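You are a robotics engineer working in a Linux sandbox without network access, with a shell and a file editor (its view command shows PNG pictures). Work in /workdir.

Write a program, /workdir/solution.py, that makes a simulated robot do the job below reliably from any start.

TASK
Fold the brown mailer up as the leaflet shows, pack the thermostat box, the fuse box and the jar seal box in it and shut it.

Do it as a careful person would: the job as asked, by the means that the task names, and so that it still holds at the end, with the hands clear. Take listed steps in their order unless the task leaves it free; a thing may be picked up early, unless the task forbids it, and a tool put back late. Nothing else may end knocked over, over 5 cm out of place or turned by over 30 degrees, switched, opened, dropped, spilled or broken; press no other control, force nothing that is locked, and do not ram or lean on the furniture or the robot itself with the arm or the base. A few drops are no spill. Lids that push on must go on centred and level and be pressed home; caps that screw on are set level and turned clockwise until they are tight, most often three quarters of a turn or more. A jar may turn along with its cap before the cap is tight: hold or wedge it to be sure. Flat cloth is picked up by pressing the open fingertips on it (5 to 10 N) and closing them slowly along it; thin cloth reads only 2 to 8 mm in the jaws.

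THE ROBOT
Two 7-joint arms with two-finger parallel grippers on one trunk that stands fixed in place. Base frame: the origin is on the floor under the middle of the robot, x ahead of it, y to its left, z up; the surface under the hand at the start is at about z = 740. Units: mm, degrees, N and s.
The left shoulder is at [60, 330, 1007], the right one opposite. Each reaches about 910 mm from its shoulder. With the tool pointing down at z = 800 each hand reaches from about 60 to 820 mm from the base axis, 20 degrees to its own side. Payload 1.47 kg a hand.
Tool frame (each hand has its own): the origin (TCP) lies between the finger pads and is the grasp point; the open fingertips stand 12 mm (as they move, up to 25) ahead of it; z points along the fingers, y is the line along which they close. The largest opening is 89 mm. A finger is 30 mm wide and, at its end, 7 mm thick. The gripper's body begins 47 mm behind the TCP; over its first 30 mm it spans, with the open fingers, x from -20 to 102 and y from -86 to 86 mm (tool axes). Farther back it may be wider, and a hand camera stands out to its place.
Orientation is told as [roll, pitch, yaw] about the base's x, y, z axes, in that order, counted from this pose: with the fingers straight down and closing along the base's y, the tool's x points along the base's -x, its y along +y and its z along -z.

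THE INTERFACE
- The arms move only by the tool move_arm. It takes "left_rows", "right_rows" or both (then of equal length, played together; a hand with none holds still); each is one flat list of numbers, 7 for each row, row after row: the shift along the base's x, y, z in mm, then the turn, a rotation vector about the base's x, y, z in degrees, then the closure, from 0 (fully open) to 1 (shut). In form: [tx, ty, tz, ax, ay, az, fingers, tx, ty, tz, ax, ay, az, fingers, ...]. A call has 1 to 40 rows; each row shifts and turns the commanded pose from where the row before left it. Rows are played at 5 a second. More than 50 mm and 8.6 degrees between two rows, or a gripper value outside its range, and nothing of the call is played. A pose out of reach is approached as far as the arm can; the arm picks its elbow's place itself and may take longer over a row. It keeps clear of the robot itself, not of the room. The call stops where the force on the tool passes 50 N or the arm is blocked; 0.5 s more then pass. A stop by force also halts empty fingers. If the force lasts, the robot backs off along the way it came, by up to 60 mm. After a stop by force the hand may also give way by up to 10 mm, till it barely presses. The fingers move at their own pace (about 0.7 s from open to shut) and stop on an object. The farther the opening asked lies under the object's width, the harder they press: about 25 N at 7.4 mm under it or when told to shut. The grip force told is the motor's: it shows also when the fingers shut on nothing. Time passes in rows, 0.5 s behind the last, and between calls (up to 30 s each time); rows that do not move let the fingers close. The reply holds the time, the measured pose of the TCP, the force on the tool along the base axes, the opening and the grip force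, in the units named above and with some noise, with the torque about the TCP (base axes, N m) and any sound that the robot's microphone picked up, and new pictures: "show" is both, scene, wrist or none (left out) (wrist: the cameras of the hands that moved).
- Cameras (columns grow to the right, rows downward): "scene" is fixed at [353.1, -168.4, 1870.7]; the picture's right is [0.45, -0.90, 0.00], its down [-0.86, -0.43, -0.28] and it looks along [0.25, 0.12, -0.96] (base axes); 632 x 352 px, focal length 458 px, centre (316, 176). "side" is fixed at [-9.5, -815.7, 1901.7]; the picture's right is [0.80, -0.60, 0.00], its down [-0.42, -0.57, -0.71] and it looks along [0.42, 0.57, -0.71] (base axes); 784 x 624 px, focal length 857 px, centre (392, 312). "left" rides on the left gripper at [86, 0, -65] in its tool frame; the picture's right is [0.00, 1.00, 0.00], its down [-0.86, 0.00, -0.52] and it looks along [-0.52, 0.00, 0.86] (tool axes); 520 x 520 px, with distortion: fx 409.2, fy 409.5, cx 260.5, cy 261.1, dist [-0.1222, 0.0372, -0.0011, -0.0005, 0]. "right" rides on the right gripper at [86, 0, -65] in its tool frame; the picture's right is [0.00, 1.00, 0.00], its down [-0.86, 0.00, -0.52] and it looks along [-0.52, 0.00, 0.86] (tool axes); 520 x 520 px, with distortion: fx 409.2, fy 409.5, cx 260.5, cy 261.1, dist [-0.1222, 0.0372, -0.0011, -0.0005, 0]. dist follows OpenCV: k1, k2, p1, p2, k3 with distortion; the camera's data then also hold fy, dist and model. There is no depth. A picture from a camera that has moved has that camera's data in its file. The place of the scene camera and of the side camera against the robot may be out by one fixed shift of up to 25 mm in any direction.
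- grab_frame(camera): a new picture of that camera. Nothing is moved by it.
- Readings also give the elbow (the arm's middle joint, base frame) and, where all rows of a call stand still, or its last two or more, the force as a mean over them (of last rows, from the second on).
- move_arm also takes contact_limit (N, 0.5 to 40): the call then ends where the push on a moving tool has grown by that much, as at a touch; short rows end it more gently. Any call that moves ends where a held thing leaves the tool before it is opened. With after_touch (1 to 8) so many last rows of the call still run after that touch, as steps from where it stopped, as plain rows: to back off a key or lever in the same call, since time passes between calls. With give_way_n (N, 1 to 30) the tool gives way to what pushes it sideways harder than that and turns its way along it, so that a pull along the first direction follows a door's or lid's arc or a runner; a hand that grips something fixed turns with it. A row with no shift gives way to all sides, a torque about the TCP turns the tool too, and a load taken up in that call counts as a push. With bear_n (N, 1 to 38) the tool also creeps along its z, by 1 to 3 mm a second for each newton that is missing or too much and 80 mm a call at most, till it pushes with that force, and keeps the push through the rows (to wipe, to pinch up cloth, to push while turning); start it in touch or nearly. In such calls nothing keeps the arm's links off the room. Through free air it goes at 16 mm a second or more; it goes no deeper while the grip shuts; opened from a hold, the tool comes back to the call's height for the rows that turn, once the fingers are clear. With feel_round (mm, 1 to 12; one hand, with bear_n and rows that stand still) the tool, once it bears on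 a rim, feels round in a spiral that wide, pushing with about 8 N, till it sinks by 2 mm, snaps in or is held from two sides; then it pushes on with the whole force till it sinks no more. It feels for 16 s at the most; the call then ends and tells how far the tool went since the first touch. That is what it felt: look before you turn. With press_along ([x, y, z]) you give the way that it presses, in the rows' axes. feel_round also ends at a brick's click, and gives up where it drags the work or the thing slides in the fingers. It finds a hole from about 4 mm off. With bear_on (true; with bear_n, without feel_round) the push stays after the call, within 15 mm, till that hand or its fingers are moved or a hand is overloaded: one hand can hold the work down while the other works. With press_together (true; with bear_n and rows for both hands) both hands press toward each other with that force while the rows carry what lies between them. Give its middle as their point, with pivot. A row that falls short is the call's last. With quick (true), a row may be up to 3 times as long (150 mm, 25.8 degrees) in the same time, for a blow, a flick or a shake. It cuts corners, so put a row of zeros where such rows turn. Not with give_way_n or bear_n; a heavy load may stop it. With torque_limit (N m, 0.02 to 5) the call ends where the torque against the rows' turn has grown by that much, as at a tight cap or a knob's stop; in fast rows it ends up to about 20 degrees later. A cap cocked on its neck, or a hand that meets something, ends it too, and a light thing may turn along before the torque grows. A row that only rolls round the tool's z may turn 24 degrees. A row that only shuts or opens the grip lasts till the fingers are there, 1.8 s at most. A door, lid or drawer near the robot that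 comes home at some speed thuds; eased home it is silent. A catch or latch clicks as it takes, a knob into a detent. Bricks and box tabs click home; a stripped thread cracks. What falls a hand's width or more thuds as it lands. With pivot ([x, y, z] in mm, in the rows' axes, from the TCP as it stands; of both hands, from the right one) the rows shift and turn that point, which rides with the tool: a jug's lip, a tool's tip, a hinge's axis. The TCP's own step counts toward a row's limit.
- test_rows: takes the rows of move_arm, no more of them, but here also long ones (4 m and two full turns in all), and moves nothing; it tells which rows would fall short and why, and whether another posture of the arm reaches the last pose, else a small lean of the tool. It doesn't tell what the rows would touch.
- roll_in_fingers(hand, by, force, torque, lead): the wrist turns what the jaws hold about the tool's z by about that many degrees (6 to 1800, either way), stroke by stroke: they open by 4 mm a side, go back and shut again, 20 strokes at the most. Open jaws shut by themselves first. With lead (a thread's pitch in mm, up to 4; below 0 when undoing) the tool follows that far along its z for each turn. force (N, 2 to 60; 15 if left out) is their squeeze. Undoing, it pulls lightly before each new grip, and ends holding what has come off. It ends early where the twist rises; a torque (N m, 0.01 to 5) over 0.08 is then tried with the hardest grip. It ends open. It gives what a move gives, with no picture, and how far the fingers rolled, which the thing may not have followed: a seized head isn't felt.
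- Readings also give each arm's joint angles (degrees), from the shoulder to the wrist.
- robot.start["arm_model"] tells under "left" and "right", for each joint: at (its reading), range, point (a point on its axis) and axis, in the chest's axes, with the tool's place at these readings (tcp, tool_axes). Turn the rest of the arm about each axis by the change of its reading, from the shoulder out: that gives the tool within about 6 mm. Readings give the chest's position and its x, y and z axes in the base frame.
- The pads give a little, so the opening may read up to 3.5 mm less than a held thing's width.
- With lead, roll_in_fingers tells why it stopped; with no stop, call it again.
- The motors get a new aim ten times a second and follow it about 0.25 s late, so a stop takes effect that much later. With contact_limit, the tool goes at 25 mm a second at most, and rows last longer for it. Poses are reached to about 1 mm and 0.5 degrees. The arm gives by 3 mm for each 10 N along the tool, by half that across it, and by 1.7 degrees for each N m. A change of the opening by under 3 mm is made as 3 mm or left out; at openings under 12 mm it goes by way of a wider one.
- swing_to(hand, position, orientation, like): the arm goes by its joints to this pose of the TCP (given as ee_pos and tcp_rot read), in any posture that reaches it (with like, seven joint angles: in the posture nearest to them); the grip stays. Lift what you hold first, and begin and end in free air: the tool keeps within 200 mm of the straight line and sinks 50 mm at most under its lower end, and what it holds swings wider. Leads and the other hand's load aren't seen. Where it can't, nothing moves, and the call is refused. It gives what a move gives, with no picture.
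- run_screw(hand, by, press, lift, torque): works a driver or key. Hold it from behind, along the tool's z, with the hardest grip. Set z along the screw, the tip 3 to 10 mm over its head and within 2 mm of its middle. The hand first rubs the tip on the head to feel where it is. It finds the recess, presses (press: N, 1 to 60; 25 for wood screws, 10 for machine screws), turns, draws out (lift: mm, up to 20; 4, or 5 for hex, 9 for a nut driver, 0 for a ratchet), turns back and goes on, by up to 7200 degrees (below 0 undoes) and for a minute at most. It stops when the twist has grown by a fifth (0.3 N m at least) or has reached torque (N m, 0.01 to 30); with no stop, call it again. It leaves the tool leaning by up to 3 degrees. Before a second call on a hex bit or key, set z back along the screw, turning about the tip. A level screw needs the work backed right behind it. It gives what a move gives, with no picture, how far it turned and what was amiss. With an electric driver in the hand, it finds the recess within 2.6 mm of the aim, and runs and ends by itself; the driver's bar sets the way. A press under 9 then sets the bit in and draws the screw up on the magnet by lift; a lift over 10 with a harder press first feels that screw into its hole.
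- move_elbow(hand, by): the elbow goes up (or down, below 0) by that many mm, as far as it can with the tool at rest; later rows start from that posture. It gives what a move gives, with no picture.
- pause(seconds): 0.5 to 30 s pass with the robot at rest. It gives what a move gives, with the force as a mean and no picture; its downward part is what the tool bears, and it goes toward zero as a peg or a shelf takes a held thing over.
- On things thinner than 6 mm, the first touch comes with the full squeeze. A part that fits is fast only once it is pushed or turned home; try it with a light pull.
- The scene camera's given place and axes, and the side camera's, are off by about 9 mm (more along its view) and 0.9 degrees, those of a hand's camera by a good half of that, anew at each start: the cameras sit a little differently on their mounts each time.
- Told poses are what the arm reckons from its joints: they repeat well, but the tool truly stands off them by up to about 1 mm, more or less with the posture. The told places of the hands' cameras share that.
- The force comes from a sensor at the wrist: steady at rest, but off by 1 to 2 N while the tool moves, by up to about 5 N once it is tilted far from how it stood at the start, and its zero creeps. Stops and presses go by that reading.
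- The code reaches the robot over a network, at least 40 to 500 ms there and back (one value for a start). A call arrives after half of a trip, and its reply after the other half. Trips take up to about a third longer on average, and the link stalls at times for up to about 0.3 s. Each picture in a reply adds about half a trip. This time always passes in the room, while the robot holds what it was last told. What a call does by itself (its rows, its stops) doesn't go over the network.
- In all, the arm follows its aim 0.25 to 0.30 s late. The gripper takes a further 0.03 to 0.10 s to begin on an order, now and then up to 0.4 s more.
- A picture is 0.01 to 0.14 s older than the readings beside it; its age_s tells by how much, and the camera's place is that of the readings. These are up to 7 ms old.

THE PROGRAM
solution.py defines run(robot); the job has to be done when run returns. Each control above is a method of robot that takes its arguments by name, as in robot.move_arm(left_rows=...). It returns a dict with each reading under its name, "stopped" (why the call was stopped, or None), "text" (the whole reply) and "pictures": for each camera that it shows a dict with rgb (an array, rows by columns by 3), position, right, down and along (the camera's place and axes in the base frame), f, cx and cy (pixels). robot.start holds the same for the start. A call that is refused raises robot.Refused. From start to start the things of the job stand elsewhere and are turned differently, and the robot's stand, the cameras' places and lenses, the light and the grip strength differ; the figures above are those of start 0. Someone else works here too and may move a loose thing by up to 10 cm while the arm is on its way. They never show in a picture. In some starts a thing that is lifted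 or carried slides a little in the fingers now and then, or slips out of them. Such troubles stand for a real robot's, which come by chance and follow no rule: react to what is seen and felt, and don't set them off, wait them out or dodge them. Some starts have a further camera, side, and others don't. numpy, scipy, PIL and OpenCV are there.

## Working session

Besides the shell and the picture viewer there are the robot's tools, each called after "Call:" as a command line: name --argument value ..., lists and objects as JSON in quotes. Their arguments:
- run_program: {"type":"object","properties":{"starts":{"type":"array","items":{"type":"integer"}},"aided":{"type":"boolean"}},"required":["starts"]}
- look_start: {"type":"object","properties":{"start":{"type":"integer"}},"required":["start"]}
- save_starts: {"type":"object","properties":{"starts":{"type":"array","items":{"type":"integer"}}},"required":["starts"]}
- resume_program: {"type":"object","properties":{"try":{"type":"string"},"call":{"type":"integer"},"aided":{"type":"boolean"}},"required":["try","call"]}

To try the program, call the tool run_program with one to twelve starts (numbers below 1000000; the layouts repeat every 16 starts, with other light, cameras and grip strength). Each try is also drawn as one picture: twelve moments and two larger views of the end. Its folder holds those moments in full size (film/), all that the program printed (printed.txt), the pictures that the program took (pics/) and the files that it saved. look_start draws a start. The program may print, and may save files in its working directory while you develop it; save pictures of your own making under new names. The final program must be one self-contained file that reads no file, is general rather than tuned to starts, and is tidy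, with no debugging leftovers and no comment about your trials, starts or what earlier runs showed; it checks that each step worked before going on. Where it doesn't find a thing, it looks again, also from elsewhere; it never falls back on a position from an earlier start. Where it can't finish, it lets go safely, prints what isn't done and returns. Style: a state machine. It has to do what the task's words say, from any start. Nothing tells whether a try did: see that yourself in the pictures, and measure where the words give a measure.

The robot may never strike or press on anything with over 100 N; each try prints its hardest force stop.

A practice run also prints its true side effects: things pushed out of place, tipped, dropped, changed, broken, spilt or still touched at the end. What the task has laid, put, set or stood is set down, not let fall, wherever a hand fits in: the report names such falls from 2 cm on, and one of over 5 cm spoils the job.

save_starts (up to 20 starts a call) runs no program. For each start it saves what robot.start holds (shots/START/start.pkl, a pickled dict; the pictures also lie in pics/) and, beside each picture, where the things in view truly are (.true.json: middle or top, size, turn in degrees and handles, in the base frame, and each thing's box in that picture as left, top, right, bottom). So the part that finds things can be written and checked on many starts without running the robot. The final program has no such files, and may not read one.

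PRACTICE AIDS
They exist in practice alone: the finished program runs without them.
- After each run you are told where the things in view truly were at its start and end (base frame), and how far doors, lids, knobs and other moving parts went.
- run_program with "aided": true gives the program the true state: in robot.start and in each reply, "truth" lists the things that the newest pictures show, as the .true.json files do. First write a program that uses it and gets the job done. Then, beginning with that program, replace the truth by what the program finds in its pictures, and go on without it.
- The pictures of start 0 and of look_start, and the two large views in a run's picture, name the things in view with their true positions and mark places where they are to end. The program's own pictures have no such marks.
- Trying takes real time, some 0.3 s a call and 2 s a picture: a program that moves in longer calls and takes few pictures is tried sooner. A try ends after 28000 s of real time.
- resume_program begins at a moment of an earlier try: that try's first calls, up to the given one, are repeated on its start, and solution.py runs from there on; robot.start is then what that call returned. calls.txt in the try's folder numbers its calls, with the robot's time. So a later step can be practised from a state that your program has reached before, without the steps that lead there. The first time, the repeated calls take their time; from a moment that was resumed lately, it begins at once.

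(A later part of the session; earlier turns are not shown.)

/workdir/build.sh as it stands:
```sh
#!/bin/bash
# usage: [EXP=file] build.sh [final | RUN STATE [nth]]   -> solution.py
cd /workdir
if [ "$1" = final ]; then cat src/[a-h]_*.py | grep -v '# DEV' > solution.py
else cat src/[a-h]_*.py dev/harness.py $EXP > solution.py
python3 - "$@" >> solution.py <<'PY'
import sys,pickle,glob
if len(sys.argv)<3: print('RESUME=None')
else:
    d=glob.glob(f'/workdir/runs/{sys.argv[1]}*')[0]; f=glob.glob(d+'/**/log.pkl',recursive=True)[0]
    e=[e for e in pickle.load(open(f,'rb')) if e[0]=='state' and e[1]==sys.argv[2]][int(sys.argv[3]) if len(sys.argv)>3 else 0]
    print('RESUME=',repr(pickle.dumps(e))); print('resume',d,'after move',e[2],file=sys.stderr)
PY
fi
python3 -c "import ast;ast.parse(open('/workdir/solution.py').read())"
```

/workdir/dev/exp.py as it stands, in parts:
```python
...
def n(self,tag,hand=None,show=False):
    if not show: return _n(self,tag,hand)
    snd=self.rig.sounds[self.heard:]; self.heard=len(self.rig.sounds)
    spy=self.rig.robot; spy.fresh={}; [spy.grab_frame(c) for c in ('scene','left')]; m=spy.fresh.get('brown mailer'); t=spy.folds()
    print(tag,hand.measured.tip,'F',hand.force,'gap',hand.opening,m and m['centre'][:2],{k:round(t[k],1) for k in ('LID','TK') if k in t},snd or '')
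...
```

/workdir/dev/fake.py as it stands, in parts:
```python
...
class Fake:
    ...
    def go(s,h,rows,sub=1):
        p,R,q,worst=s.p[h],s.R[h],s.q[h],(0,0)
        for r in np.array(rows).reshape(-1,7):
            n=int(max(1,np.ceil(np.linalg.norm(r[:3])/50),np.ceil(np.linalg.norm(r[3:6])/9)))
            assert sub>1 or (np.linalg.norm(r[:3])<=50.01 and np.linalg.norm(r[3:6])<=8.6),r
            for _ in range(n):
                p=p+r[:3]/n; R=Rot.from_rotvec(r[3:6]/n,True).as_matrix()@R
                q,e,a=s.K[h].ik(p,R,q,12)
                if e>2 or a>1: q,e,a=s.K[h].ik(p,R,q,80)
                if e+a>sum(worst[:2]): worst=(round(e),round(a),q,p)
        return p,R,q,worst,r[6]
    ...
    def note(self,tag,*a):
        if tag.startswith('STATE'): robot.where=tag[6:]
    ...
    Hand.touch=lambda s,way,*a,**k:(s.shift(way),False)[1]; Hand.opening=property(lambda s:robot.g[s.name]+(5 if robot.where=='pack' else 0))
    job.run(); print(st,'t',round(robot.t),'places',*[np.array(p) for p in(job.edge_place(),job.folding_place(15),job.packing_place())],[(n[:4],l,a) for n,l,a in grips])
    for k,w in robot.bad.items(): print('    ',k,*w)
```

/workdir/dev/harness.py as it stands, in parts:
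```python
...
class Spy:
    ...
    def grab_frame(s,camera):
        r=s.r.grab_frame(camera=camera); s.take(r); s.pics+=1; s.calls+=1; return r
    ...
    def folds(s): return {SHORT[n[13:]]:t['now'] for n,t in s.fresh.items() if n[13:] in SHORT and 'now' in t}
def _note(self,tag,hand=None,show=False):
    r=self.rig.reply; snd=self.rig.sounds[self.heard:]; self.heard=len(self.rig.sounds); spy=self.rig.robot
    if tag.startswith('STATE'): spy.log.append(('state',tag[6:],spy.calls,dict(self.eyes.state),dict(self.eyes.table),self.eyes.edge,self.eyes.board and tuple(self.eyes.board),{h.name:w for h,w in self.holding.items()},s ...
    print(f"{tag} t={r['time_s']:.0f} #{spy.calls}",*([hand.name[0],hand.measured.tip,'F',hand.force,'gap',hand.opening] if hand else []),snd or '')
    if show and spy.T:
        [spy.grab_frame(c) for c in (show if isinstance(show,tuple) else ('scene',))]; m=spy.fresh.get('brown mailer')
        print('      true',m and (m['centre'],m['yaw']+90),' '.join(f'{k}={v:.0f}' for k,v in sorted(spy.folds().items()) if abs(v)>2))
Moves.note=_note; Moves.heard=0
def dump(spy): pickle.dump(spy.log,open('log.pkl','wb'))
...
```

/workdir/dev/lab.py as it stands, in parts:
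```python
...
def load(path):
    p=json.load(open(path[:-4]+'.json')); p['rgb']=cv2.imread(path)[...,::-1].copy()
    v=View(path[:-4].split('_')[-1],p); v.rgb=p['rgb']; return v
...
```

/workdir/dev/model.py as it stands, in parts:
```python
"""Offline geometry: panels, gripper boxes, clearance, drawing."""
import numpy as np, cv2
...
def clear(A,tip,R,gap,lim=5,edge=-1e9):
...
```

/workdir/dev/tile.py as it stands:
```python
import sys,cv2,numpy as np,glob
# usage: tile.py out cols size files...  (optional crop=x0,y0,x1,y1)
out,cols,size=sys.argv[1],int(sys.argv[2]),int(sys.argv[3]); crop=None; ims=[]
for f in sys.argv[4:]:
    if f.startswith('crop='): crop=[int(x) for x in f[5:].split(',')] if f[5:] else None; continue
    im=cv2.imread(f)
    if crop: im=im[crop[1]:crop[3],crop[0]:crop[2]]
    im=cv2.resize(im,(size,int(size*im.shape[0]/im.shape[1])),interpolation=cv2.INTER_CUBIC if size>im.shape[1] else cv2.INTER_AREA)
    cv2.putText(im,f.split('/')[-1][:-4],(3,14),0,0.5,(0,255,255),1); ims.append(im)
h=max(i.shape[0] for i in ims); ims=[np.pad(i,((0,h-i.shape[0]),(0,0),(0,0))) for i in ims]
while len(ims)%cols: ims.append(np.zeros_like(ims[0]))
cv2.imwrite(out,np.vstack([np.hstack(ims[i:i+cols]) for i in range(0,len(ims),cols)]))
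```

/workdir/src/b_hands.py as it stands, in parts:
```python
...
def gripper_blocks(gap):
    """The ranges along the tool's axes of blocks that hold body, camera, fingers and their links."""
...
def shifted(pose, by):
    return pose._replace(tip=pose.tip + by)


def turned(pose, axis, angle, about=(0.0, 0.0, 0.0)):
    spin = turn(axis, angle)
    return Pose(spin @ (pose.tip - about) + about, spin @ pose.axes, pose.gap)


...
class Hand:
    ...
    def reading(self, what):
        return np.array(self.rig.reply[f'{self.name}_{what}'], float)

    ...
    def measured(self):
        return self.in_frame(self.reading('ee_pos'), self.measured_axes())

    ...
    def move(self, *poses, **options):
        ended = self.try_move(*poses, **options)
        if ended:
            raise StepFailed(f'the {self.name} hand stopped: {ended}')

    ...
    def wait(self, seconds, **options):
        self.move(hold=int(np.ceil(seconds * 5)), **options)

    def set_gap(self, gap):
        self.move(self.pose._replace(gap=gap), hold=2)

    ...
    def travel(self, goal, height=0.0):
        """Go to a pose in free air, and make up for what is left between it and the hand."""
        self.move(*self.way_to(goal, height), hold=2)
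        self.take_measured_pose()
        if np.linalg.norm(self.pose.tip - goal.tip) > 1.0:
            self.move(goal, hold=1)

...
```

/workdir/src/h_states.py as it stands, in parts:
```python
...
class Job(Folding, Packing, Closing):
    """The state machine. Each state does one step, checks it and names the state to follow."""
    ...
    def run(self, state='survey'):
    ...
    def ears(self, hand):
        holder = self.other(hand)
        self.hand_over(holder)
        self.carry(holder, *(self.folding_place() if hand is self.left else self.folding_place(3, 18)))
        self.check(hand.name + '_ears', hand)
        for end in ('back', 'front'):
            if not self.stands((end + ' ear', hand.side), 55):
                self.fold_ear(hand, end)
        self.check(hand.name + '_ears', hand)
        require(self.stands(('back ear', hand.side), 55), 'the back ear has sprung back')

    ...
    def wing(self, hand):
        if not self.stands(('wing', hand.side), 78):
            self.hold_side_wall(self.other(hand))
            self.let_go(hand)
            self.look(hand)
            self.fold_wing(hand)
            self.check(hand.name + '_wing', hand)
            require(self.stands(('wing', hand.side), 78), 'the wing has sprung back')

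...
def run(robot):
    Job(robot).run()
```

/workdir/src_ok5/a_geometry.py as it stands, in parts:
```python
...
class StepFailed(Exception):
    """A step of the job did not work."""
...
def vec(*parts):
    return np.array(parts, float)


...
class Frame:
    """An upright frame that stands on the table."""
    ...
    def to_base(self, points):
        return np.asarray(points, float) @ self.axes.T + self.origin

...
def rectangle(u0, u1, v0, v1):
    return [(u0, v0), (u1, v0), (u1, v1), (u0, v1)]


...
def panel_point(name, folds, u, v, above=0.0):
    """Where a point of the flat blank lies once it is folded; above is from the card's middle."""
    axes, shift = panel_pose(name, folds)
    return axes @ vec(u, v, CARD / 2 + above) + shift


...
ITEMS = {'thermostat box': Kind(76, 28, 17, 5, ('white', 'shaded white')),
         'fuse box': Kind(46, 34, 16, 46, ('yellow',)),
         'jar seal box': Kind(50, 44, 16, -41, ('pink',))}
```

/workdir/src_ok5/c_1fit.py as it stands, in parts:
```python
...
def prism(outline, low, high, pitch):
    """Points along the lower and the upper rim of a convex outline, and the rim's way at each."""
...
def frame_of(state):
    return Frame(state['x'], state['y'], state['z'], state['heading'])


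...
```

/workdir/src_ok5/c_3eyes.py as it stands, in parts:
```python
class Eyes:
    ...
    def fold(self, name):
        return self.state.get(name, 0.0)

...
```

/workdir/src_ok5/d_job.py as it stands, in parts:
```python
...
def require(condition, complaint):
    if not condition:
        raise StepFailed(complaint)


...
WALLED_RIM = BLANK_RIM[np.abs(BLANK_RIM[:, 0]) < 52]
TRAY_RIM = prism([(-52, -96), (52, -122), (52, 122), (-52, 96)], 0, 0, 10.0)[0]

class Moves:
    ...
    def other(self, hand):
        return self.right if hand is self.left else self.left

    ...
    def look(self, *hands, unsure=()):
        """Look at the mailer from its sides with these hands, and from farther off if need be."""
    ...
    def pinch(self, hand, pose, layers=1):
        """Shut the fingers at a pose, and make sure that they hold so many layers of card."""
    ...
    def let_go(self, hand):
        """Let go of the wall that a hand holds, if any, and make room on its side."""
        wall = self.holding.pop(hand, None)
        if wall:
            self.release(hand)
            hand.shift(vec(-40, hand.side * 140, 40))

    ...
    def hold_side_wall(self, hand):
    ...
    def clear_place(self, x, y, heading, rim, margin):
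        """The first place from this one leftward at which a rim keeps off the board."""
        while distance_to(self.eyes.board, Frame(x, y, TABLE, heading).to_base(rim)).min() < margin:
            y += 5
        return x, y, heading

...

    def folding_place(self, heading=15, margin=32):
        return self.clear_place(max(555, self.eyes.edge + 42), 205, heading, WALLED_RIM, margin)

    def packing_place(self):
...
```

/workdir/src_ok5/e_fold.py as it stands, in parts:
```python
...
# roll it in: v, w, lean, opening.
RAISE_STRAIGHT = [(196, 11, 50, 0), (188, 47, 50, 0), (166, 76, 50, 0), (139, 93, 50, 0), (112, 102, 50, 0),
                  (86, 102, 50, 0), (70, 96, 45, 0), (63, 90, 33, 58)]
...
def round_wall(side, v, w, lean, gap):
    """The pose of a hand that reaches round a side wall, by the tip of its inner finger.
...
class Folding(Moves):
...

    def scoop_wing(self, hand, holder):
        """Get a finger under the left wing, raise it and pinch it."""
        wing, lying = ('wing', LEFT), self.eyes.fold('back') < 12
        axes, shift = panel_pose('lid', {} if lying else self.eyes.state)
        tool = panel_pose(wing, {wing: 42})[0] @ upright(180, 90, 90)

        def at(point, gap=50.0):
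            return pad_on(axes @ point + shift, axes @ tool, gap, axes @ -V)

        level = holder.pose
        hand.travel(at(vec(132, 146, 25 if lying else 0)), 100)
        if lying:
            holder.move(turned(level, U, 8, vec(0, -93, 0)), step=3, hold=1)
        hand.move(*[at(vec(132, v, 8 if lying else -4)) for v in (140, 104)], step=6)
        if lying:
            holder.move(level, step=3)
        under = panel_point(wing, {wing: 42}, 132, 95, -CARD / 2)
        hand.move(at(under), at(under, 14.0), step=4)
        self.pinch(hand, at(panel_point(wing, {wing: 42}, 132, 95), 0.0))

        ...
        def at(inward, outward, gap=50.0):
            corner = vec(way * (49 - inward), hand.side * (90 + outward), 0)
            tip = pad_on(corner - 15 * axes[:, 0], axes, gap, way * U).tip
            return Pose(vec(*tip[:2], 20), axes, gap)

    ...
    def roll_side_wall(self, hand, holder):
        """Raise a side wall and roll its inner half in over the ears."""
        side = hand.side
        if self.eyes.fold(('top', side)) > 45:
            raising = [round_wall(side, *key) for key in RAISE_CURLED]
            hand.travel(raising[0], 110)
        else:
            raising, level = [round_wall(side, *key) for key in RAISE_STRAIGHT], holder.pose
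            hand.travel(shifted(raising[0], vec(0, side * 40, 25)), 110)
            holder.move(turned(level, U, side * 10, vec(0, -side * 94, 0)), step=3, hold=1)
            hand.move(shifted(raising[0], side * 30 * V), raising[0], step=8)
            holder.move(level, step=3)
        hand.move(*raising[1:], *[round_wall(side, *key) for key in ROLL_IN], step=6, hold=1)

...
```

```bash
cd /workdir && cat > dev/clear.py <<'E'
"""height clearance of the right gripper over boxes/board in each state of a dry run"""
import sys,io,contextlib,re,itertools
code=open('/workdir/dev/fake.py').read()
code=code.replace("                if e+a>sum(worst[:2])","                if sub==1 and h=='right': TRACE.append((s.where,p,R,88.7*(1-r[6])))\n                if e+a>sum(worst[:2])")
code=code.replace("    job.run(); print(","    TRACE.clear(); B0={n:dict(b) for n,b in B.items()}\n    with contextlib.redirect_stdout(io.StringIO()): job.run()\n    print(").replace("    for k,w in robot.bad","    report(job,B0)\n    for k,w in robot.bad")
TRACE=[]
def report(job,B):
    b=job.eyes.board; F=Frame(*b.middle[:2],750,b.heading)
    board=F.to_base([(x,y,0) for x in np.linspace(-134,134,28) for y in np.linspace(-64,64,14)])
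    tops=np.vstack([frame_of(B[n]).to_base([(x,y,k.height) for x in np.linspace(-k.length/2,k.length/2,8) for y in np.linspace(-k.width/2,k.width/2,5)]) for n,k in ITEMS.items()])
    pts=np.vstack([board,tops]); out={}
    for where,p,R,gap in TRACE:
        if where in('pack','survey') or p[2]>900: continue
        bl=gripper_blocks(gap); bl[0,2,1]=-77; bl=np.vstack([bl,[[(-20,38),(-56,56),(-77,-45)]]])
        for dz in range(-10,24,3):
            l=(pts+(0,0,dz)-p)@R
            if any(((l>k[:,0])&(l<k[:,1])).all(1).any() for k in bl): out[where]=min(out.get(where,99),dz); break
    print('      clearance',out)
exec(code)
E
python3 dev/clear.py $(seq 0 15) 2>&1 | sed -E 's/\[\(.*//' | cut -c1-150 | tr '\n' '\r' | sed 's/\r      clearance/ /g' | tr '\r' '\n'
```

```text
0 t 779 places [517 200  12] [555 205  15] [570 115   3]   {}
     ('back_wall', 'left') 0 4 [ -14.   47.  -17.  104.   74.  104. -175.] [540. 325. 821.]
1 t 801 places [564 200  12] [555 205  15] [570 115   3]   {'right_ears': 17}
     ('back_wall', 'left') 0 3 [ -16.   47.  -14.  103.   73.  103. -175.] [548. 325. 821.]
2 t 742 places [564 200  12] [555 205  15] [570 115   3]   {}
     ('back_wall', 'left') 0 2 [ -22.   46.   -6.  103.   70.   99. -175.] [548. 325. 821.]
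3 t 770 places [607 200  12] [582 205  15] [602 115   3]   {'back_wall': 20, 'right_ears': -1, 'right_side': -10}
     ('back_wall', 'left') 0 3 [ -18.   50.   -8.   93.   70.   99. -175.] [584. 321. 820.]
     ('left_side', 'left') 3 1 [ -17.   -4.    9.  110.  175.  -45. -170.] [ 491.  405. 1036.]
4 t 795 places [513 200  12] [555 205  15] [570 115   3]   {'back_wall': 20, 'right_ears': -1, 'right_side': -10, 'tuck': 23}
     ('back_wall', 'left') 0 4 [ -14.   47.  -17.  104.   74.  104. -175.] [540. 325. 821.]
5 t 770 places [564 200  12] [555 205  15] [570 115   3]   {'right_ears': 17, 'right_side': 8}
     ('back_wall', 'left') 0 3 [ -13.   48.  -18.  103.   75.  105. -175.] [548. 325. 821.]
6 t 748 places [514 200  12] [555 205  15] [570 115   3]   {'right_ears': 11, 'right_side': 2}
     ('back_wall', 'left') 0 2 [ -25.   45.   -4.  105.   68.   97. -175.] [540. 325. 821.]
7 t 772 places [517 200  12] [555 205  15] [570 115   3]   {'right_side': 5}
     ('back_wall', 'left') 0 3 [ -22.   46.   -7.  105.   70.   99. -175.] [540. 325. 821.]
8 t 773 places [564 200  12] [555 205  15] [570 115   3]   {'right_ears': 2, 'right_side': -10}
     ('back_wall', 'left') 0 2 [ -19.   47.  -11.  102.   71.  102. -175.] [548. 330. 821.]
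9 t 789 places [517 200  12] [555 290  15] [570 115   3]   {'right_ears': -10}
     ('back_wall', 'left') 0 2 [ -23.   55.  -20.   90.   70.  113. -175.] [540. 420. 821.]
     ('left_side', 'left') 175 53 [ 175. -106. -131.   -3.    4.  152. -112.] [586. 373. 864.]
10 t 796 places [517 200  12] [555 205  15] [570 115   3]   {'back_wall': 20, 'right_ears': -1, 'right_side': -10}
     ('back_wall', 'left') 0 4 [ -17.   47.  -14.  104.   72.  103. -175.] [540. 330. 821.]
11 t 760 places [514 225  12] [555 235  15] [570 120   3]   {'right_ears': 2, 'right_side': -10, 'tuck': 11}
     ('back_wall', 'left') 0 3 [ -21.   47.  -12.  102.   70.  103. -175.] [540. 345. 821.]
12 t 760 places [492 200  12] [555 205  15] [570 115   3]   {}
     ('back_wall', 'left') 0 2 [ -10.   49.  -22.  104.   78.  108. -175.] [544. 327. 822.]
13 t 753 places [612 215  12] [587 230  15] [607 140   3]   {'back_wall': 20, 'right_ears': -1, 'right_side': -1}
     ('back_wall', 'left') 0 3 [ -16.   54.  -16.   88.   72.  106. -175.] [589. 351. 820.]
     ('left_side', 'left') 193 52 [   1.  105.   51.   -3.    3.  147. -108.] [618. 313. 864.]
14 t 792 places [507 215  12] [555 240  15] [570 130   3]   {'right_ears': 2, 'right_side': -10, 'tuck': 8}
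     ('back_wall', 'left') 0 2 [ -24.   48.  -10.  100.   68.  103. -175.] [540. 360. 821.]
15 t 779 places [552 200  12] [555 205  15] [570 115   3]   {}
     ('back_wall', 'left') 0 3 [ -22.   46.   -7.  105.   70.   99. -175.] [540. 325. 821.]
```

```bash
cd /workdir && python3 - <<'E'
import pickle,glob,json,numpy as np
for d in sorted(glob.glob('runs/086_*')+glob.glob('runs/085_start8*')+glob.glob('runs/082_start[36]')):
    st=int(d.split('start')[1]); T={}
    for f in glob.glob(f'shots/{st}/pics/*.true.json'): T.update({t['name']:t for t in json.load(open(f))['things']})
    seen={}
    for e in pickle.load(open(d+'/log.pkl','rb')):
        if e[0]=='spot' and e[4] and e[1] not in seen: seen[e[1]]=(np.array(e[4]['centre'])-T[e[1]]['centre']).astype(int).tolist()+[round(e[4]['yaw']-T[e[1]]['yaw'])]
    print(d[5:],{k[:3]:v for k,v in seen.items()})
E
sed -n '/STATE pack/,/STATE tuck/p' runs/086_start9/full.txt | grep -v SWING | cut -c1-130 | head -24
```

```text
082_start3 {'the': [0, 0, 0, 0], 'fus': [0, 0, 0, 0], 'jar': [1, 1, 0, -1]}
082_start6 {'the': [0, 0, 0, 0], 'fus': [0, 0, 0, 0], 'jar': [0, 0, 0, 0]}
085_start8 {'the': [0, 0, 0, 0], 'fus': [0, 0, 0, 0], 'jar': [-2, 0, 0, -6]}
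086_start10 {'the': [0, 0, 0, 0], 'fus': [0, 0, 0, 0], 'jar': [1, 0, 0, -1]}
086_start11 {'the': [0, 0, 0, 0], 'fus': [0, 0, 0, 0], 'jar': [-8, 29, 0, 4]}
086_start14 {'the': [0, 0, 0, 0], 'fus': [0, 0, 0, 0], 'jar': [0, 0, 0, 0]}
086_start15 {'the': [0, 0, 0, 0], 'fus': [0, 0, 0, 0], 'jar': [0, 0, 0, 0]}
086_start7 {'the': [0, 0, 0, 0], 'fus': [0, 0, 0, 0], 'jar': [0, 0, 0, 0]}
086_start9 {'the': [-17, -6, 0, 41], 'fus': [13, -19, 0, 21], 'jar': [42, -18, 0, 22]}
STATE pack t=627 #308 
    spot thermostat box p79 [716.4   5.  749.9  28.2] 0.97 [ 1.4 -0.   0.2]
    spot fuse box p79 [728.  -86.1 750.1   8.3] 0.86 [ 1.  -0.1  0.3]
    spot jar seal box p79 [ 740.3 -165.5  750.     9.3] 1.00 [ 2.3 -2.5  0.3]
    refine jar seal box p80 [ 739.4 -164.8  750.     9.4] 1.00 [ 1.4 -1.8  0.4]
gripped t=644 #316 r [ 153.6 -288.9   18.5] F [ 0.2  0.1 -0.2] gap 43.2 
    see p81 sl [568.6 115.9   3.4] err [ 1.6 -0.1  0.4] 0.96 
over t=652 #322 r [  2.8 -41.2  82.5] F [ 0.2  0.1 -0.2] gap 43.2 
down t=660 #324 r [  3.3 -40.7  11.5] F [ 0.1  0.2 -0.2] gap 43.2 
STATE pack t=664 #327 
    spot thermostat box p83 [716.2   3.5 750.2  28.4] 1.00 [ 1.2 -1.5  0.4]
    spot fuse box p83 [728.3 -86.6 750.1   8.4] 0.91 [ 1.3 -0.6  0.4]
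    refine fuse box p84 [728.7 -87.2 750.1   8.3] 1.00 [ 1.7 -1.2  0.3]
gripped t=683 #335 r [ 148.2 -212.5   17.7] F [ 0.4 -0.3  0. ] gap 33.6 
    see p85 sl [568.6 111.1   3.6] err [1.6 0.1 0.6] 0.96 
over t=693 #342 r [ 3.  46.7 82.1] F [-0.  -0.2  0. ] gap 33.6 
down t=701 #344 r [ 3.2 47.1 12.8] F [-0.1  0.2  0.1] gap 33.6 
STATE pack t=707 #347 
    spot thermostat box p87 [715.7   3.9 750.2  28.4] 0.99 [ 0.7 -1.1  0.4]
pack: no small box can be taken
STATE pack t=733 #357 
    see p88 slr [568.4 114.4   3. ] err [ 1.4 -0.6  0. ] 0.96 
    spot thermostat box p91 [716.1   3.8 750.2  28.5] 0.99 [ 1.1 -1.2  0.5]
    refine thermostat box p92 [716.7   3.9 750.2  28.7] 0.88 [ 1.7 -1.1  0.7]
```

```bash
cd /workdir && python3 - <<'E'
p='src/e_fold.py'; s=open(p).read()
s=s.replace("RAISE_STRAIGHT = [(196, 11, 50, 0), (188, 47, 50, 0)","RAISE_STRAIGHT = [(196, 22, 50, 0), (188, 47, 50, 0)")
s=s.replace("""            hand.travel(shifted(raising[0], vec(0, side * 40, 25)), 110)
            holder.move(turned(level, U, side * 10, vec(0, -side * 94, 0)), step=3, hold=1)
            hand.move(shifted(raising[0], side * 30 * V), raising[0], step=8)
""","""            hand.travel(shifted(raising[0], vec(0, side * 40, 15)), 110)
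            holder.move(turned(level, U, side * 11, vec(0, -side * 94, 0)), step=3, hold=1)
            self.note('tilted', hand, True)  # DEV
            hand.move(shifted(raising[0], side * 30 * V), raising[0], step=8)
""")
open(p,'w').write(s)
p='src/h_states.py'; s=open(p).read()
s=s.replace("""            self.hold_side_wall(self.other(hand))
            self.let_go(hand)
""","""            self.let_go(hand)
            self.hold_side_wall(self.other(hand))
""")
s=s.replace("self.folding_place() if hand is self.left else self.folding_place(3, 18)","self.folding_place() if hand is self.left else self.right_ear_place()")
open(p,'w').write(s)
p='src/d_job.py'; s=open(p).read()
s=s.replace('''    def folding_place(self, heading=15, margin=32):
        return self.clear_place(max(555, self.eyes.edge + 42), 205, heading, WALLED_RIM, margin)
''','''    def right_ear_place(self):
        return self.clear_place(max(555, self.eyes.edge + 42), 205, 3, EAR_ROOM, 18)

    def folding_place(self):
        return self.clear_place(max(555, self.eyes.edge + 42), 205, 15, WALLED_RIM, 32)
''')
s=s.replace("TRAY_RIM =","EAR_ROOM = np.vstack([WALLED_RIM, prism(rectangle(50, 160, -195, -125), 0, 0, 10.0)[0]])\nTRAY_RIM =")
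open(p,'w').write(s)
p='dev/harness.py'; s=open(p).read()
s=s.replace("""if abs(v)>2))
""","""if abs(v)>2),{n[13:]:t['centre'][2]-740 for n,t in spy.fresh.items() if 'inner' in n} if tag=='tilted' else '')
""")
open(p,'w').write(s)
E
sed -i 's/job.folding_place(15)/job.right_ear_place(),job.folding_place()/' dev/fake.py
sed -n '/STATE left_side/,/STATE right_side/p' runs/086_start10/full.txt | grep -v SWING | tr '\n' '\r' | sed 's/\r      true/ ||/g' | tr '\r' '\n' | sed -E 's/\.0\b//g; s/ (w.|TK|LID|eR.)=[-0-9]+//g; s/\(\[[^)]*\)//; s/ t=[0-9]+//' | cut -c1-150 | head -26
```

```text
STATE left_side #199 
    see p44 sl [554.1 211.3  14.9] err [-1.9  0.3 -0.1] 0.88/81 eLB=85/80
nudge #207 l [ 41.9  55.4 111.4] F [1.8 0.  2.2] gap 0  ||  B=93 F=90 eLB=80 eLF=84
nudged #210 l [110.1 169.5 110.2] F [-0.9 -0.5 -0.4] gap 0  ||  B=93 F=88 eLB=80 eLF=84
rolled #220 l [-2.  93.1 30.4] F [-0.8  5.4  3.5] gap 4.5  ||  B=92 F=89 eLB=89 eLF=89
left side: the inner wall does not lie against the outer one
STATE left_side #229 
    see p49 slr [557.6 209.7  14.8] err [-2.4 -1.3  0.8] 0.90/80 eLB=85/80 LO=-0 LT=0 LI=-0
    see p52 sr [558.1 210.5  15. ] err [-1.9 -0.5  1. ] 0.89/80
pinch #240 r [-51.6 -29.5  31.4] F [-0.1 -0.2 -0.1] gap 2.8 
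    see p54 sl [555.3 210.7  15.3] err [-2.7  0.7  0.3] 0.91/80 eLB=86/80
nudge #246 l [ 41.7  55.7 111.1] F [ 2.  -0.1  2.3] gap 0  ||  B=93 F=91 eLB=80 eLF=84
nudged #249 l [110.3 168.9 110.3] F [-0.7 -0.3 -0.3] gap 0  ||  B=93 F=89 eLB=80 eLF=84
rolled #259 l [-2.5 89.4 32. ] F [0.1 0.2 5.9] gap 10.8  ||  B=86 F=88 LI=106 LO=90 LT=75 eLB=90 eLF=90
released #263 l [-3.  88.5 75.5] F [-0.5 -0.1 -0.1] gap 0  ||  B=86 F=89 LI=102 LO=90 LT=77 eLB=89 eLF=89
touched #266 l [-3.9 88.1 68.6] F [ 0.  -0.3  1. ] gap 0 ['heard: click'] ||  B=88 F=89 LI=98 LO=90 LT=81 eLB=89 eLF=89
pressed #268 l [-3.8 86.6 67.1] F [-3.4  0.9 18.8] gap 0  ||  B=88 F=89 LI=85 LO=90 LT=94 eLB=90 eLF=90
lifted #270 l [-3.6 88.5 98.3] F [-0.4 -0.1 -0.2] gap 0  ||  B=89 F=89 LI=85 LO=90 LT=94 eLB=89 eLF=89
    see p63 sl [557.4 210.5  15.5] err [-0.6  0.5  0.5] 0.80/80 LO=89 LT=94 LI=85
STATE right_side #279 
```

```bash
cd /workdir && python3 - <<'E'
p='src/e_fold.py'; s=open(p).read()
s=s.replace("""            holder.move(turned(level, U, side * 11, vec(0, -side * 94, 0)), step=3, hold=1)
""","""            # The holder tilts the mailer about its far rim, so that the finger gets under the wall.
            rim = 94 if self.eyes.fold(('outer', -side)) > 45 else 215
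            holder.move(turned(level, U, side * np.degrees(58 / (215 + rim)), vec(0, -side * rim, 0)), step=3, hold=1)
""")
open(p,'w').write(s)
E
cat > dev/exp.py <<'E'
VERBOSE=False
_s=Job.right_side
def f(s):
    _s(s); return 'done'
Job.right_side=f
E
EXP=dev/exp.py ./build.sh 086_start10 left_side; python3 dev/clear.py 3 9 11 13 2>&1 | sed -E 's/\[\(.*//' | cut -c1-150
```

```text
3 t 770 places [607 200  12] [582 205   3] [582 205  15] [602 115   3] 
      clearance {'back_wall': 20, 'right_ears': -1, 'right_side': -4}
     ('back_wall', 'left') 0 3 [ -18.   50.   -8.   93.   70.   99. -175.] [584. 321. 820.]
     ('left_side', 'left') 3 1 [ -17.   -4.    9.  110.  175.  -45. -170.] [ 491.  405. 1036.]
9 t 766 places [517 200  12] [555 290   3] [555 290  15] [570 115   3] 
      clearance {'right_ears': 14}
     ('back_wall', 'left') 0 2 [ -23.   55.  -20.   90.   70.  113. -175.] [540. 420. 821.]
     ('left_side', 'left') 175 53 [  -5.  106.   49.   -3.    3.  152. -112.] [586. 373. 864.]
11 t 760 places [514 225  12] [555 225   3] [555 235  15] [570 120   3] 
      clearance {'right_ears': 2, 'right_side': -1, 'tuck': 11}
     ('back_wall', 'left') 0 3 [ -21.   47.  -12.  102.   70.  103. -175.] [540. 345. 821.]
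13 t 753 places [612 215  12] [587 205   3] [587 230  15] [607 140   3] 
      clearance {'back_wall': 20, 'right_ears': -1, 'right_side': 11}
     ('back_wall', 'left') 0 3 [ -16.   54.  -16.   88.   72.  106. -175.] [589. 351. 820.]
     ('left_side', 'left') 193 52 [   1.  105.   51.   -3.    3.  147. -108.] [618. 313. 864.]resume /workdir/runs/086_start10 after move 199
```

Call:
resume_program --try "086_start10" --call 199 --aided true

```text
start 10: the program ran to its end; ended at 776 s after 120 calls; force stops 0; side effects: parcel front is still touched; picture: runs/089_start10/film.png
truly, at the start (base frame, mm): brown mailer middle [573.0, 187.0, 741.0], turned -118.0 degrees; thermostat box middle [686.0, -239.0, 758.0], turned -166.0 degrees; brown mailer inside top [577.0, 185.0, 743.0], turned -118.0 degrees; fuse box middle [667.0, -162.0, 758.0], turned -166.0 degrees; jar seal box middle [647.0, -84.0, 758.0], turned -166.0 degrees; brown mailer right front ear middle [454.0, 123.0, 741.0], turned to -0.0 degrees (shut 90.0, open 0.0); brown mailer front wall middle [504.0, 223.0, 741.0], turned to 0.0 degrees (shut 90.0, open 0.0); brown mailer right outer wall middle [516.0, 78.0, 741.0], turned to -0.0 degrees (shut 90.0, open 0.0); brown mailer right wall top middle [502.0, 49.0, 741.0], turned to -0.0 degrees (shut 90.0, open 0.0); brown mailer right inner wall middle [487.0, 21.0, 741.0], turned to -0.0 degrees (shut 90.0, open 0.0); brown mailer right back ear middle [590.0, 53.0, 741.0], turned to 0.0 degrees (shut 90.0, open 0.0); brown mailer back wall middle [642.0, 150.0, 741.0], turned to -0.0 degrees (shut 90.0, open 0.0); brown mailer left front ear middle [557.0, 321.0, 741.0], turned to -0.0 degrees (shut 90.0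, open 0.0); brown mailer left outer wall middle [630.0, 295.0, 741.0], turned to -0.0 degrees (shut 90.0, open 0.0); brown mailer right lid wing middle [662.0, 24.0, 741.0], turned to 0.0 degrees (shut 90.0, open 0.0); brown mailer left wall top middle [645.0, 324.0, 741.0], turned to -0.0 degrees (shut 90.0, open 0.0)
truly, at the end (base frame, mm): brown mailer middle [558.0, 209.0, 742.0], turned -74.0 degrees; thermostat box middle [686.0, -239.0, 758.0], turned -166.0 degrees; brown mailer inside top [562.0, 210.0, 744.0], turned -74.0 degrees; fuse box middle [667.0, -162.0, 758.0], turned -166.0 degrees; jar seal box middle [648.0, -83.0, 758.0], turned -166.0 degrees; brown mailer front wall middle [511.0, 196.0, 771.0], turned to 88.9 degrees (shut 90.0, open 0.0); brown mailer left front ear middle [507.0, 288.0, 770.0], turned to 89.4 degrees (shut 90.0, open 0.0); brown mailer left wall top middle [534.0, 296.0, 800.0], turned to 94.4 degrees (shut 90.0, open 0.0); brown mailer left inner wall middle [535.0, 292.0, 772.0], turned to 84.9 degrees (shut 90.0, open 0.0); brown mailer left outer wall middle [533.0, 299.0, 772.0], turned to 89.5 degrees (shut 90.0, open 0.0); brown mailer left back ear middle [561.0, 303.0, 770.0], turned to 89.4 degrees (shut 90.0, open 0.0); brown mailer back wall middle [606.0, 222.0, 771.0], turned to 89.3 degrees (shut 90.0, open 0.0); brown mailer lid middle [606.0, 222.0, 848.0], turned to 1.1 degrees (shut 90.0, open 0.0); brown mailer right front ear middle [555.0, 115.0, 769.0], turned to 89.4 degrees (shut 90.0, open 0.0); brown mailer left lid wing middle [585.0, 322.0, 848.0], turned to -17.9 degrees (shut 90.0, open 0.0); brown mailer right inner wall middle [581.0, 126.0, 771.0], turned to 85.1 degrees (shut 90.0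, open 0.0)
truly, parts that move: brown mailer right front ear turns from 90 (shut) to 0 (open) degrees: -0 at the start, -32.6 to 156 on the way, 89.4 at the end; brown mailer front wall turns from 90 (shut) to 0 (open) degrees: 0 at the start, 0 to 148.4 on the way, 88.9 at the end; brown mailer right outer wall turns from 90 (shut) to 0 (open) degrees: -0 at the start, -0.4 to 90.4 on the way, 89.5 at the end; brown mailer right wall top turns from 90 (shut) to 0 (open) degrees: -0 at the start, -0.1 to 99 on the way, 94.2 at the end; brown mailer right inner wall turns from 90 (shut) to 0 (open) degrees: -0 at the start, -0 to 110.8 on the way, 85.1 at the end; brown mailer right back ear turns from 90 (shut) to 0 (open) degrees: 0 at the start, -55.9 to 148.1 on the way, 89.4 at the end; brown mailer back wall turns from 90 (shut) to 0 (open) degrees: -0 at the start, -0.1 to 94.5 on the way, 89.3 at the end; brown mailer left front ear turns from 90 (shut) to 0 (open) degrees: -0 at the start, -32.6 to 155.2 on the way, 89.4 at the end
left side: the inner wall does not lie against the outer one
The mailer is folded, packed and shut.
```

```bash
cd /workdir && cat runs/089_start10/full.txt | tr '\n' '\r' | sed 's/\r      true/ ||/g' | tr '\r' '\n' | sed -E 's/\.0\b//g; s/ (w.|TK|LID|e..)=[-0-9]+//g; s/\(\[[^)]*\)//; s/ t=[0-9]+//' | grep -E "tilted|rolled|nudged|lifted|SWING|exp|side" | cut -c1-170
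```

```text
STATE left_side #199 
    SWING left [ -15.8   23.4  -48.8  101.6   59.8  115.9 -140.2] -> [ -17.5   22.9  -46.6  101.5   59.2  115.2 -140.1] [ 0.5  0.2 -0.8] None
nudged #210 l [109.1 169.1 109.9] F [-1.  -0.3 -0.9] gap 0  ||  B=93 F=88 
tilted #213 l [ -1.8 239.9  39.5] F [-0.9  0.1 -0.3] gap 0  ||  B=91 F=82 {'left inner wall': 18}
rolled #221 l [-2.4 91.7 31.1] F [-1.1  5.4  2.9] gap 4.5  ||  B=90 F=88 LI=6 LT=10 
left side: the inner wall does not lie against the outer one
    SWING left [ -1.5 -42.3  -5.  152.3 -18.1  41.8  17.7] -> [ -1.5 -42.6  -5.1 152.5 -17.9  41.7  17.4] [0.2 0.  0.5] None
STATE left_side #230 
nudged #250 l [109.4 170.  110. ] F [-0.9 -0.3 -0.4] gap 0  ||  B=93 F=89 
tilted #253 l [ -1.6 239.7  39.6] F [-0.6  0.2 -0.2] gap 0  ||  B=92 F=81 LI=6 LT=10 RO=4 {'left inner wall': 58}
rolled #261 l [-2.  89.8 32.3] F [-0.5  0.   5.3] gap 10.5  ||  B=86 F=89 LI=106 LO=90 LT=74 
lifted #272 l [-3.8 88.5 98.2] F [ 0.1  0.2 -0.1] gap 0  ||  B=89 F=89 LI=85 LO=90 LT=94 
    SWING left [ -1.4 -34.9  -8.2 148.2 -12.7  36.8  13.9] -> [ -1.2 -35.1  -8.5 148.2 -13.3  36.9  14.3] [0.  0.6 0.3] None
    SWING left [ -14.5   21.9  -49.3  103.2   59.3  114.8 -139.7] -> [ -16.9   21.1  -46.5  103.5   58.7  113.8 -139.4] [-0.2  0.5 -0.5] None
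STATE right_side #281 
tilted #296 r [  -1.9 -239.8   39.9] F [ 0.5 -0.4  0.2] gap 0  ||  B=89 F=90 LI=85 LO=90 LT=94 {'left inner wall': 33, 'right inner wall': 57}
rolled #304 r [ -1.8 -89.8  33.4] F [ 0.5 -0.2  3.4] gap 10.8  ||  F=89 LI=85 LO=90 LT=94 RI=104 RO=90 RT=77 
lifted #315 r [ -4.  -87.6  93.2] F [-0.1  0.   0.4] gap 0  ||  F=89 LI=85 LO=90 LT=94 RI=85 RO=90 RT=94 
```

```bash
cd /workdir && P=runs/086_start10/pics; L=($(ls $P/*.png)); echo ${L[44]} ${L[54]}; python3 dev/tile.py /tmp/a.png 2 640 crop=60,60,460,400 ${L[44]} ${L[54]}; sed -n '/STATE left_ears/,/STATE left_side/p' runs/086_start10/full.txt | grep -v SWING | cut -c1-120
```

```text
runs/086_start10/pics/212_left.png runs/086_start10/pics/271_right.png
STATE left_ears t=391 #161 
    see p38 sr [554.6 204.9   3.9] err [-1.4 -1.1  0.9] 0.94 eRB=85/81
pinch t=413 #170 r [-50.7 -29.5  31.4] F [-0.2  0.3 -0.2] gap 2.8 
    see p40 sl [554.4 211.4  14.8] err [-1.6  1.4 -0.2] 0.82 eRB=85/81 eLB=-40
   ear back [0.8 2.  0.1]
   ear front [-0.4  1.2  0. ]
    see p42 sl [554.3 211.4  14.9] err [-1.7  1.4 -0.1] 0.86 eRB=85/81 eLB=85/80
STATE left_side t=481 #199 
```

View /tmp/a.png

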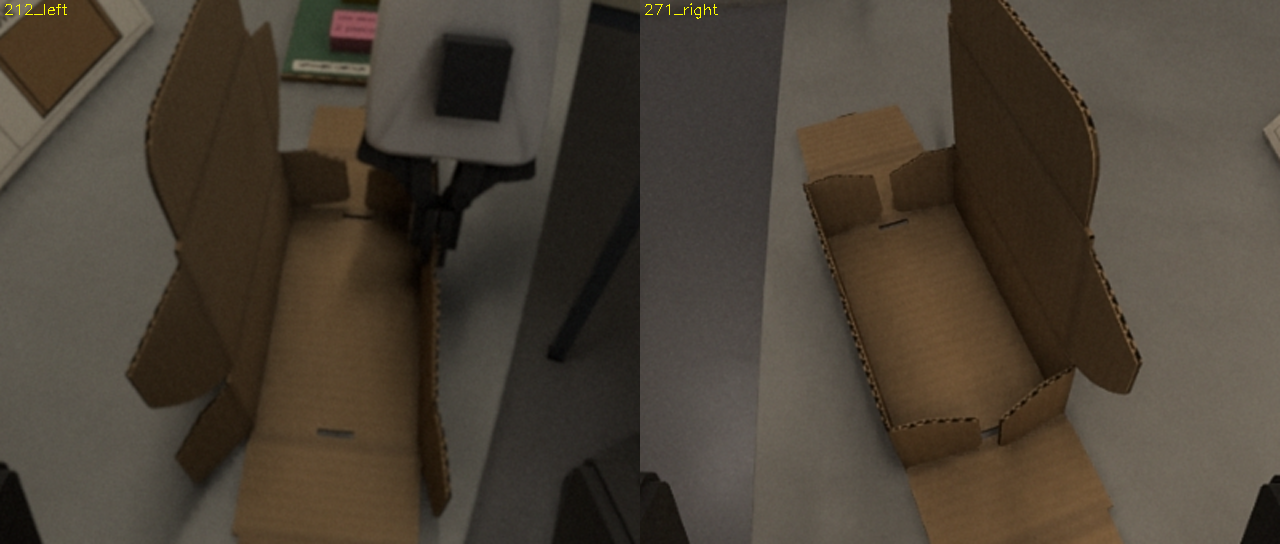

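```bash
cd /workdir && cat > dev/exp.py <<'E'
VERBOSE=True
def f(s):
    hand,holder=s.left,s.right; spy=s.rig.robot
    s.look(hand); level=holder.pose
    def say(tag):
        spy.fresh={}; [spy.grab_frame(c) for c in ('scene','left')]
        print(tag,holder.measured.tip,holder.opening,holder.reading('grasp_force'),'F',holder.reading('wrist_force'),'M',holder.reading('moment')*10,{n[13:]:t['centre'][2]-740 for n,t in spy.fresh.items() if 'inner' in n or n=='brown mailer'},{k:round(v) for k,v in spy.folds().items() if k in('F','B','RO','LO')})
    say('start')
    for k in range(3):
        if k==2: holder.set_gap(14.); holder.set_gap(0.); holder.wait(0.6); say('regrip')
        for a in (4,8): holder.move(turned(level,U,a,vec(0,-215,0)),step=3,hold=2); say(f'tilt {a}')
        holder.move(level,step=3,hold=2); say('level')
    return 'done'
Job.left_side=f
E
EXP=dev/exp.py ./build.sh 086_start10 left_side
```

```text
resume /workdir/runs/086_start10 after move 199
```

Call:
resume_program --try "086_start10" --call 199 --aided true

```text
start 10: the program ran to its end; ended at 538 s after 39 calls; force stops 0; side effects: parcel front is still touched; picture: runs/090_start10/film.png
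truly, at the start (base frame, mm): brown mailer middle [573.0, 187.0, 741.0], turned -118.0 degrees; thermostat box middle [686.0, -239.0, 758.0], turned -166.0 degrees; brown mailer inside top [577.0, 185.0, 743.0], turned -118.0 degrees; fuse box middle [667.0, -162.0, 758.0], turned -166.0 degrees; jar seal box middle [647.0, -84.0, 758.0], turned -166.0 degrees; brown mailer right front ear middle [454.0, 123.0, 741.0], turned to -0.0 degrees (shut 90.0, open 0.0); brown mailer front wall middle [504.0, 223.0, 741.0], turned to 0.0 degrees (shut 90.0, open 0.0); brown mailer right outer wall middle [516.0, 78.0, 741.0], turned to -0.0 degrees (shut 90.0, open 0.0); brown mailer right wall top middle [502.0, 49.0, 741.0], turned to -0.0 degrees (shut 90.0, open 0.0); brown mailer right inner wall middle [487.0, 21.0, 741.0], turned to -0.0 degrees (shut 90.0, open 0.0); brown mailer right back ear middle [590.0, 53.0, 741.0], turned to 0.0 degrees (shut 90.0, open 0.0); brown mailer back wall middle [642.0, 150.0, 741.0], turned to -0.0 degrees (shut 90.0, open 0.0); brown mailer left front ear middle [557.0, 321.0, 741.0], turned to -0.0 degrees (shut 90.0, open 0.0); brown mailer left outer wall middle [630.0, 295.0, 741.0], turned to -0.0 degrees (shut 90.0, open 0.0); brown mailer right lid wing middle [662.0, 24.0, 741.0], turned to 0.0 degrees (shut 90.0, open 0.0); brown mailer left wall top middle [645.0, 324.0, 741.0], turned to -0.0 degrees (shut 90.0, open 0.0)
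truly, at the end (base frame, mm): brown mailer middle [555.0, 212.0, 742.0], turned -75.0 degrees; thermostat box middle [686.0, -239.0, 758.0], turned -166.0 degrees; brown mailer inside top [559.0, 213.0, 743.0], turned -75.0 degrees; fuse box middle [667.0, -162.0, 758.0], turned -166.0 degrees; jar seal box middle [647.0, -84.0, 758.0], turned -166.0 degrees; brown mailer front wall middle [507.0, 199.0, 770.0], turned to 88.5 degrees (shut 90.0, open 0.0); brown mailer right front ear middle [551.0, 116.0, 770.0], turned to 84.6 degrees (shut 90.0, open 0.0); brown mailer right back ear middle [609.0, 129.0, 771.0], turned to 80.5 degrees (shut 90.0, open 0.0); brown mailer right outer wall middle [586.0, 93.0, 742.0], turned to 0.9 degrees (shut 90.0, open 0.0); brown mailer back wall middle [606.0, 225.0, 770.0], turned to 83.2 degrees (shut 90.0, open 0.0); brown mailer lid middle [615.0, 227.0, 846.0], turned to -0.2 degrees (shut 90.0, open 0.0); brown mailer right wall top middle [594.0, 62.0, 743.0], turned to 1.3 degrees (shut 90.0, open 0.0); brown mailer left front ear middle [504.0, 293.0, 770.0], turned to 86.0 degrees (shut 90.0, open 0.0); brown mailer right lid wing middle [641.0, 128.0, 846.0], turned to -0.0 degrees (shut 90.0, open 0.0); brown mailer left back ear middle [561.0, 311.0, 771.0], turned to 79.4 degrees (shut 90.0, open 0.0); brown mailer right inner wall middle [602.0, 32.0, 744.0], turned to 1.3 degrees (shut 90.0, open 0.0)
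truly, parts that move: brown mailer right front ear turns from 90 (shut) to 0 (open) degrees: -0 at the start, -0 to 84.6 on the way, 84.6 at the end; brown mailer front wall turns from 90 (shut) to 0 (open) degrees: 0 at the start, 0 to 88.7 on the way, 88.5 at the end; brown mailer right outer wall turns from 90 (shut) to 0 (open) degrees: -0 at the start, -0 to 4.1 on the way, 0.9 at the end; brown mailer right wall top turns from 90 (shut) to 0 (open) degrees: -0 at the start, -0 to 1.6 on the way, 1.3 at the end; brown mailer right inner wall turns from 90 (shut) to 0 (open) degrees: -0 at the start, -0 to 1.3 on the way, 1.3 at the end; brown mailer right back ear turns from 90 (shut) to 0 (open) degrees: 0 at the start, 0 to 80.6 on the way, 80.5 at the end; brown mailer back wall turns from 90 (shut) to 0 (open) degrees: -0 at the start, -0 to 83.9 on the way, 83.2 at the end; brown mailer left front ear turns from 90 (shut) to 0 (open) degrees: -0 at the start, -0 to 86 on the way, 86 at the end
STATE left_side t=482 #199 
    SWING left t=488 [ -15.7   23.4  -48.8  101.6   59.8  115.8 -140.2] -> [ -17.3   23.1  -46.9  101.3   59.4  115.5 -140. ] [-0.2  0.6 -0.3] None
    see p1 sl [552.3 210.5  14.8] err [-3.7  0.5 -0.2] 0.89 eRB=85/81 eLB=85/79
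start [-46.7 -31.3  31.6] 2.8 25.6 F [ 0.2 -0.3  0.1] M [-0.1  0.1  0. ] {'': 2.0, 'right inner wall': 2.0} {'F': 88, 'RO': 0, 'B': 84}
tilt 4 [-46.8 -33.6  44.3] 2.8 25.4 F [ 0.4 -0.1  0.1] M [ 0.2  0.3 -0.1] {'': 5.0, 'right inner wall': 6.0} {'F': 85, 'RO': 1, 'B': 84}
tilt 8 [-46.3 -37.8  56.7] 2.8 25.4 F [ 0.2 -0.1  0.5] M [-0.2  0.2  0.3] {'': 15.0, 'right inner wall': 8.0} {'F': 81, 'RO': 4, 'B': 84}
level [-44.7 -30.9  38.2] 2.8 25.1 F [-0.1 -2.3  7.7] M [3.7 2.5 0.8] {'': 2.0, 'right inner wall': 3.0} {'F': 88, 'RO': 1, 'B': 84}
tilt 4 [-47.3 -33.7  44. ] 2.8 25.1 F [ 0.5  0.  -0.2] M [-0.6  0.3  0.2] {'': 8.0, 'right inner wall': 3.0} {'F': 87, 'RO': 3, 'B': 84}
tilt 8 [-47.2 -37.5  56.5] 2.8 25.3 F [ 0.4 -0.4 -0.4] M [-0.1  0.5  0.2] {'': 20.0, 'right inner wall': 5.0} {'F': 84, 'RO': 4, 'B': 84}
level [-44.9 -30.8  38.3] 2.8 25.2 F [-0.3 -2.2  8. ] M [2.9 2.5 1. ] {'': 1.0, 'right inner wall': 4.0} {'F': 89, 'RO': 1, 'B': 84}
regrip [-46.8 -31.5  32. ] 2.8 25.2 F [0.7 0.8 2.4] M [-1.  -0.1  0.7] {'': 2.0, 'right inner wall': 4.0} {'F': 88, 'RO': 1, 'B': 83}
tilt 4 [-47.4 -33.2  44. ] 2.8 25.1 F [0.6 0.1 0. ] M [-0.7  0.7  0.3] {'': 12.0, 'right inner wall': 5.0} {'F': 85, 'RO': 2, 'B': 83}
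tilt 8 [-47.1 -37.6  56.5] 2.8 25.9 F [0.3 0.  0.2] M [-0.9  0.4  0.2] {'': 24.0, 'right inner wall': 7.0} {'F': 81, 'RO': 4, 'B': 83}
level [-47.5 -31.   32. ] 2.8 25.5 F [1.  0.1 0.6] M [-0.4  0.6  0.5] {'': 2.0, 'right inner wall': 5.0} {'F': 88, 'RO': 1, 'B': 83}
The mailer is folded, packed and shut.
```

```bash
cd /workdir; python3 - <<'E'
p='src/e_fold.py'; s=open(p).read()
s=s.replace('''    def scoop_wing(self, hand, holder):
''','''    def get_under(self, hand, holder, rim, angle, *way):
        """Have the holder tilt the mailer about its far rim while a finger goes under its near one.

        If the wall has slid in the holder's fingers, the holder does not come all the way down again.
        """
        level = holder.pose
        for _ in range(3):
            holder.move(turned(level, U, hand.side * angle, vec(0, -hand.side * rim, 0)), step=3, hold=1)
            self.note('tilted', hand, True)  # DEV
            hand.move(*way, step=7)
            holder.move(level, step=3, hold=2)
            self.note('level', holder)  # DEV
            require(holder.opening > 1.2, f'the wall has slipped out of the {holder.name} hand')
            if holder.measured.tip[2] < level.tip[2] + 3.5:
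                return
            hand.move(way[0], step=7)
            holder.set_gap(14.0)
            self.pinch(holder, level)
        raise StepFailed(f'the wall keeps sliding in the {holder.name} hand')

    def scoop_wing(self, hand, holder):
''')
old=s[s.index("        level = holder.pose\n        hand.travel(at(vec(132, 146"):s.index("        under = panel_point(wing")]
new='''        if lying:
            hand.travel(at(vec(132, 146, 25)), 100)
            self.get_under(hand, holder, 93, 8, at(vec(132, 140, 8)), at(vec(132, 104, 8)))
        else:
            hand.travel(at(vec(132, 146, 0)), 100)
            hand.move(at(vec(132, 140, -4)), at(vec(132, 104, -4)), step=6)
'''
s=s.replace(old,new)
old=s[s.index("            raising, level = [round_wall"):s.index("        hand.move(*raising[1:]")]
new='''            raising = [round_wall(side, *key) for key in RAISE_STRAIGHT]
            hand.travel(shifted(raising[0], vec(0, side * 40, 15)), 110)
            rim, angle = (94, 11) if self.eyes.fold(('outer', -side)) > 45 else (215, 8)
            self.get_under(hand, holder, rim, angle, shifted(raising[0], side * 30 * V), raising[0])
'''
s=s.replace(old,new)
open(p,'w').write(s)
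E
python3 dev/fake.py 0 9 2>&1 | grep -v "ear " | cut -c1-120; ./build.sh
```

```text
The mailer is folded, packed and shut.
0 t 781 places [517 200  12] [555 205   3] [555 205  15] [570 115   3] [('jar ', 12, True), ('fuse', 12, True), ('ther',
     ('back_wall', 'left') 0 4 [ -14.   47.  -17.  104.   74.  104. -175.] [540. 325. 821.]
The mailer is folded, packed and shut.
9 t 767 places [517 200  12] [555 290   3] [555 290  15] [570 115   3] [('jar ', 12, True), ('fuse', 12, True), ('ther',
     ('back_wall', 'left') 0 2 [ -23.   55.  -20.   90.   70.  113. -175.] [540. 420. 821.]
     ('left_side', 'left') 175 53 [  -5.  106.   49.   -3.    3.  152. -112.] [586. 373. 864.]
```

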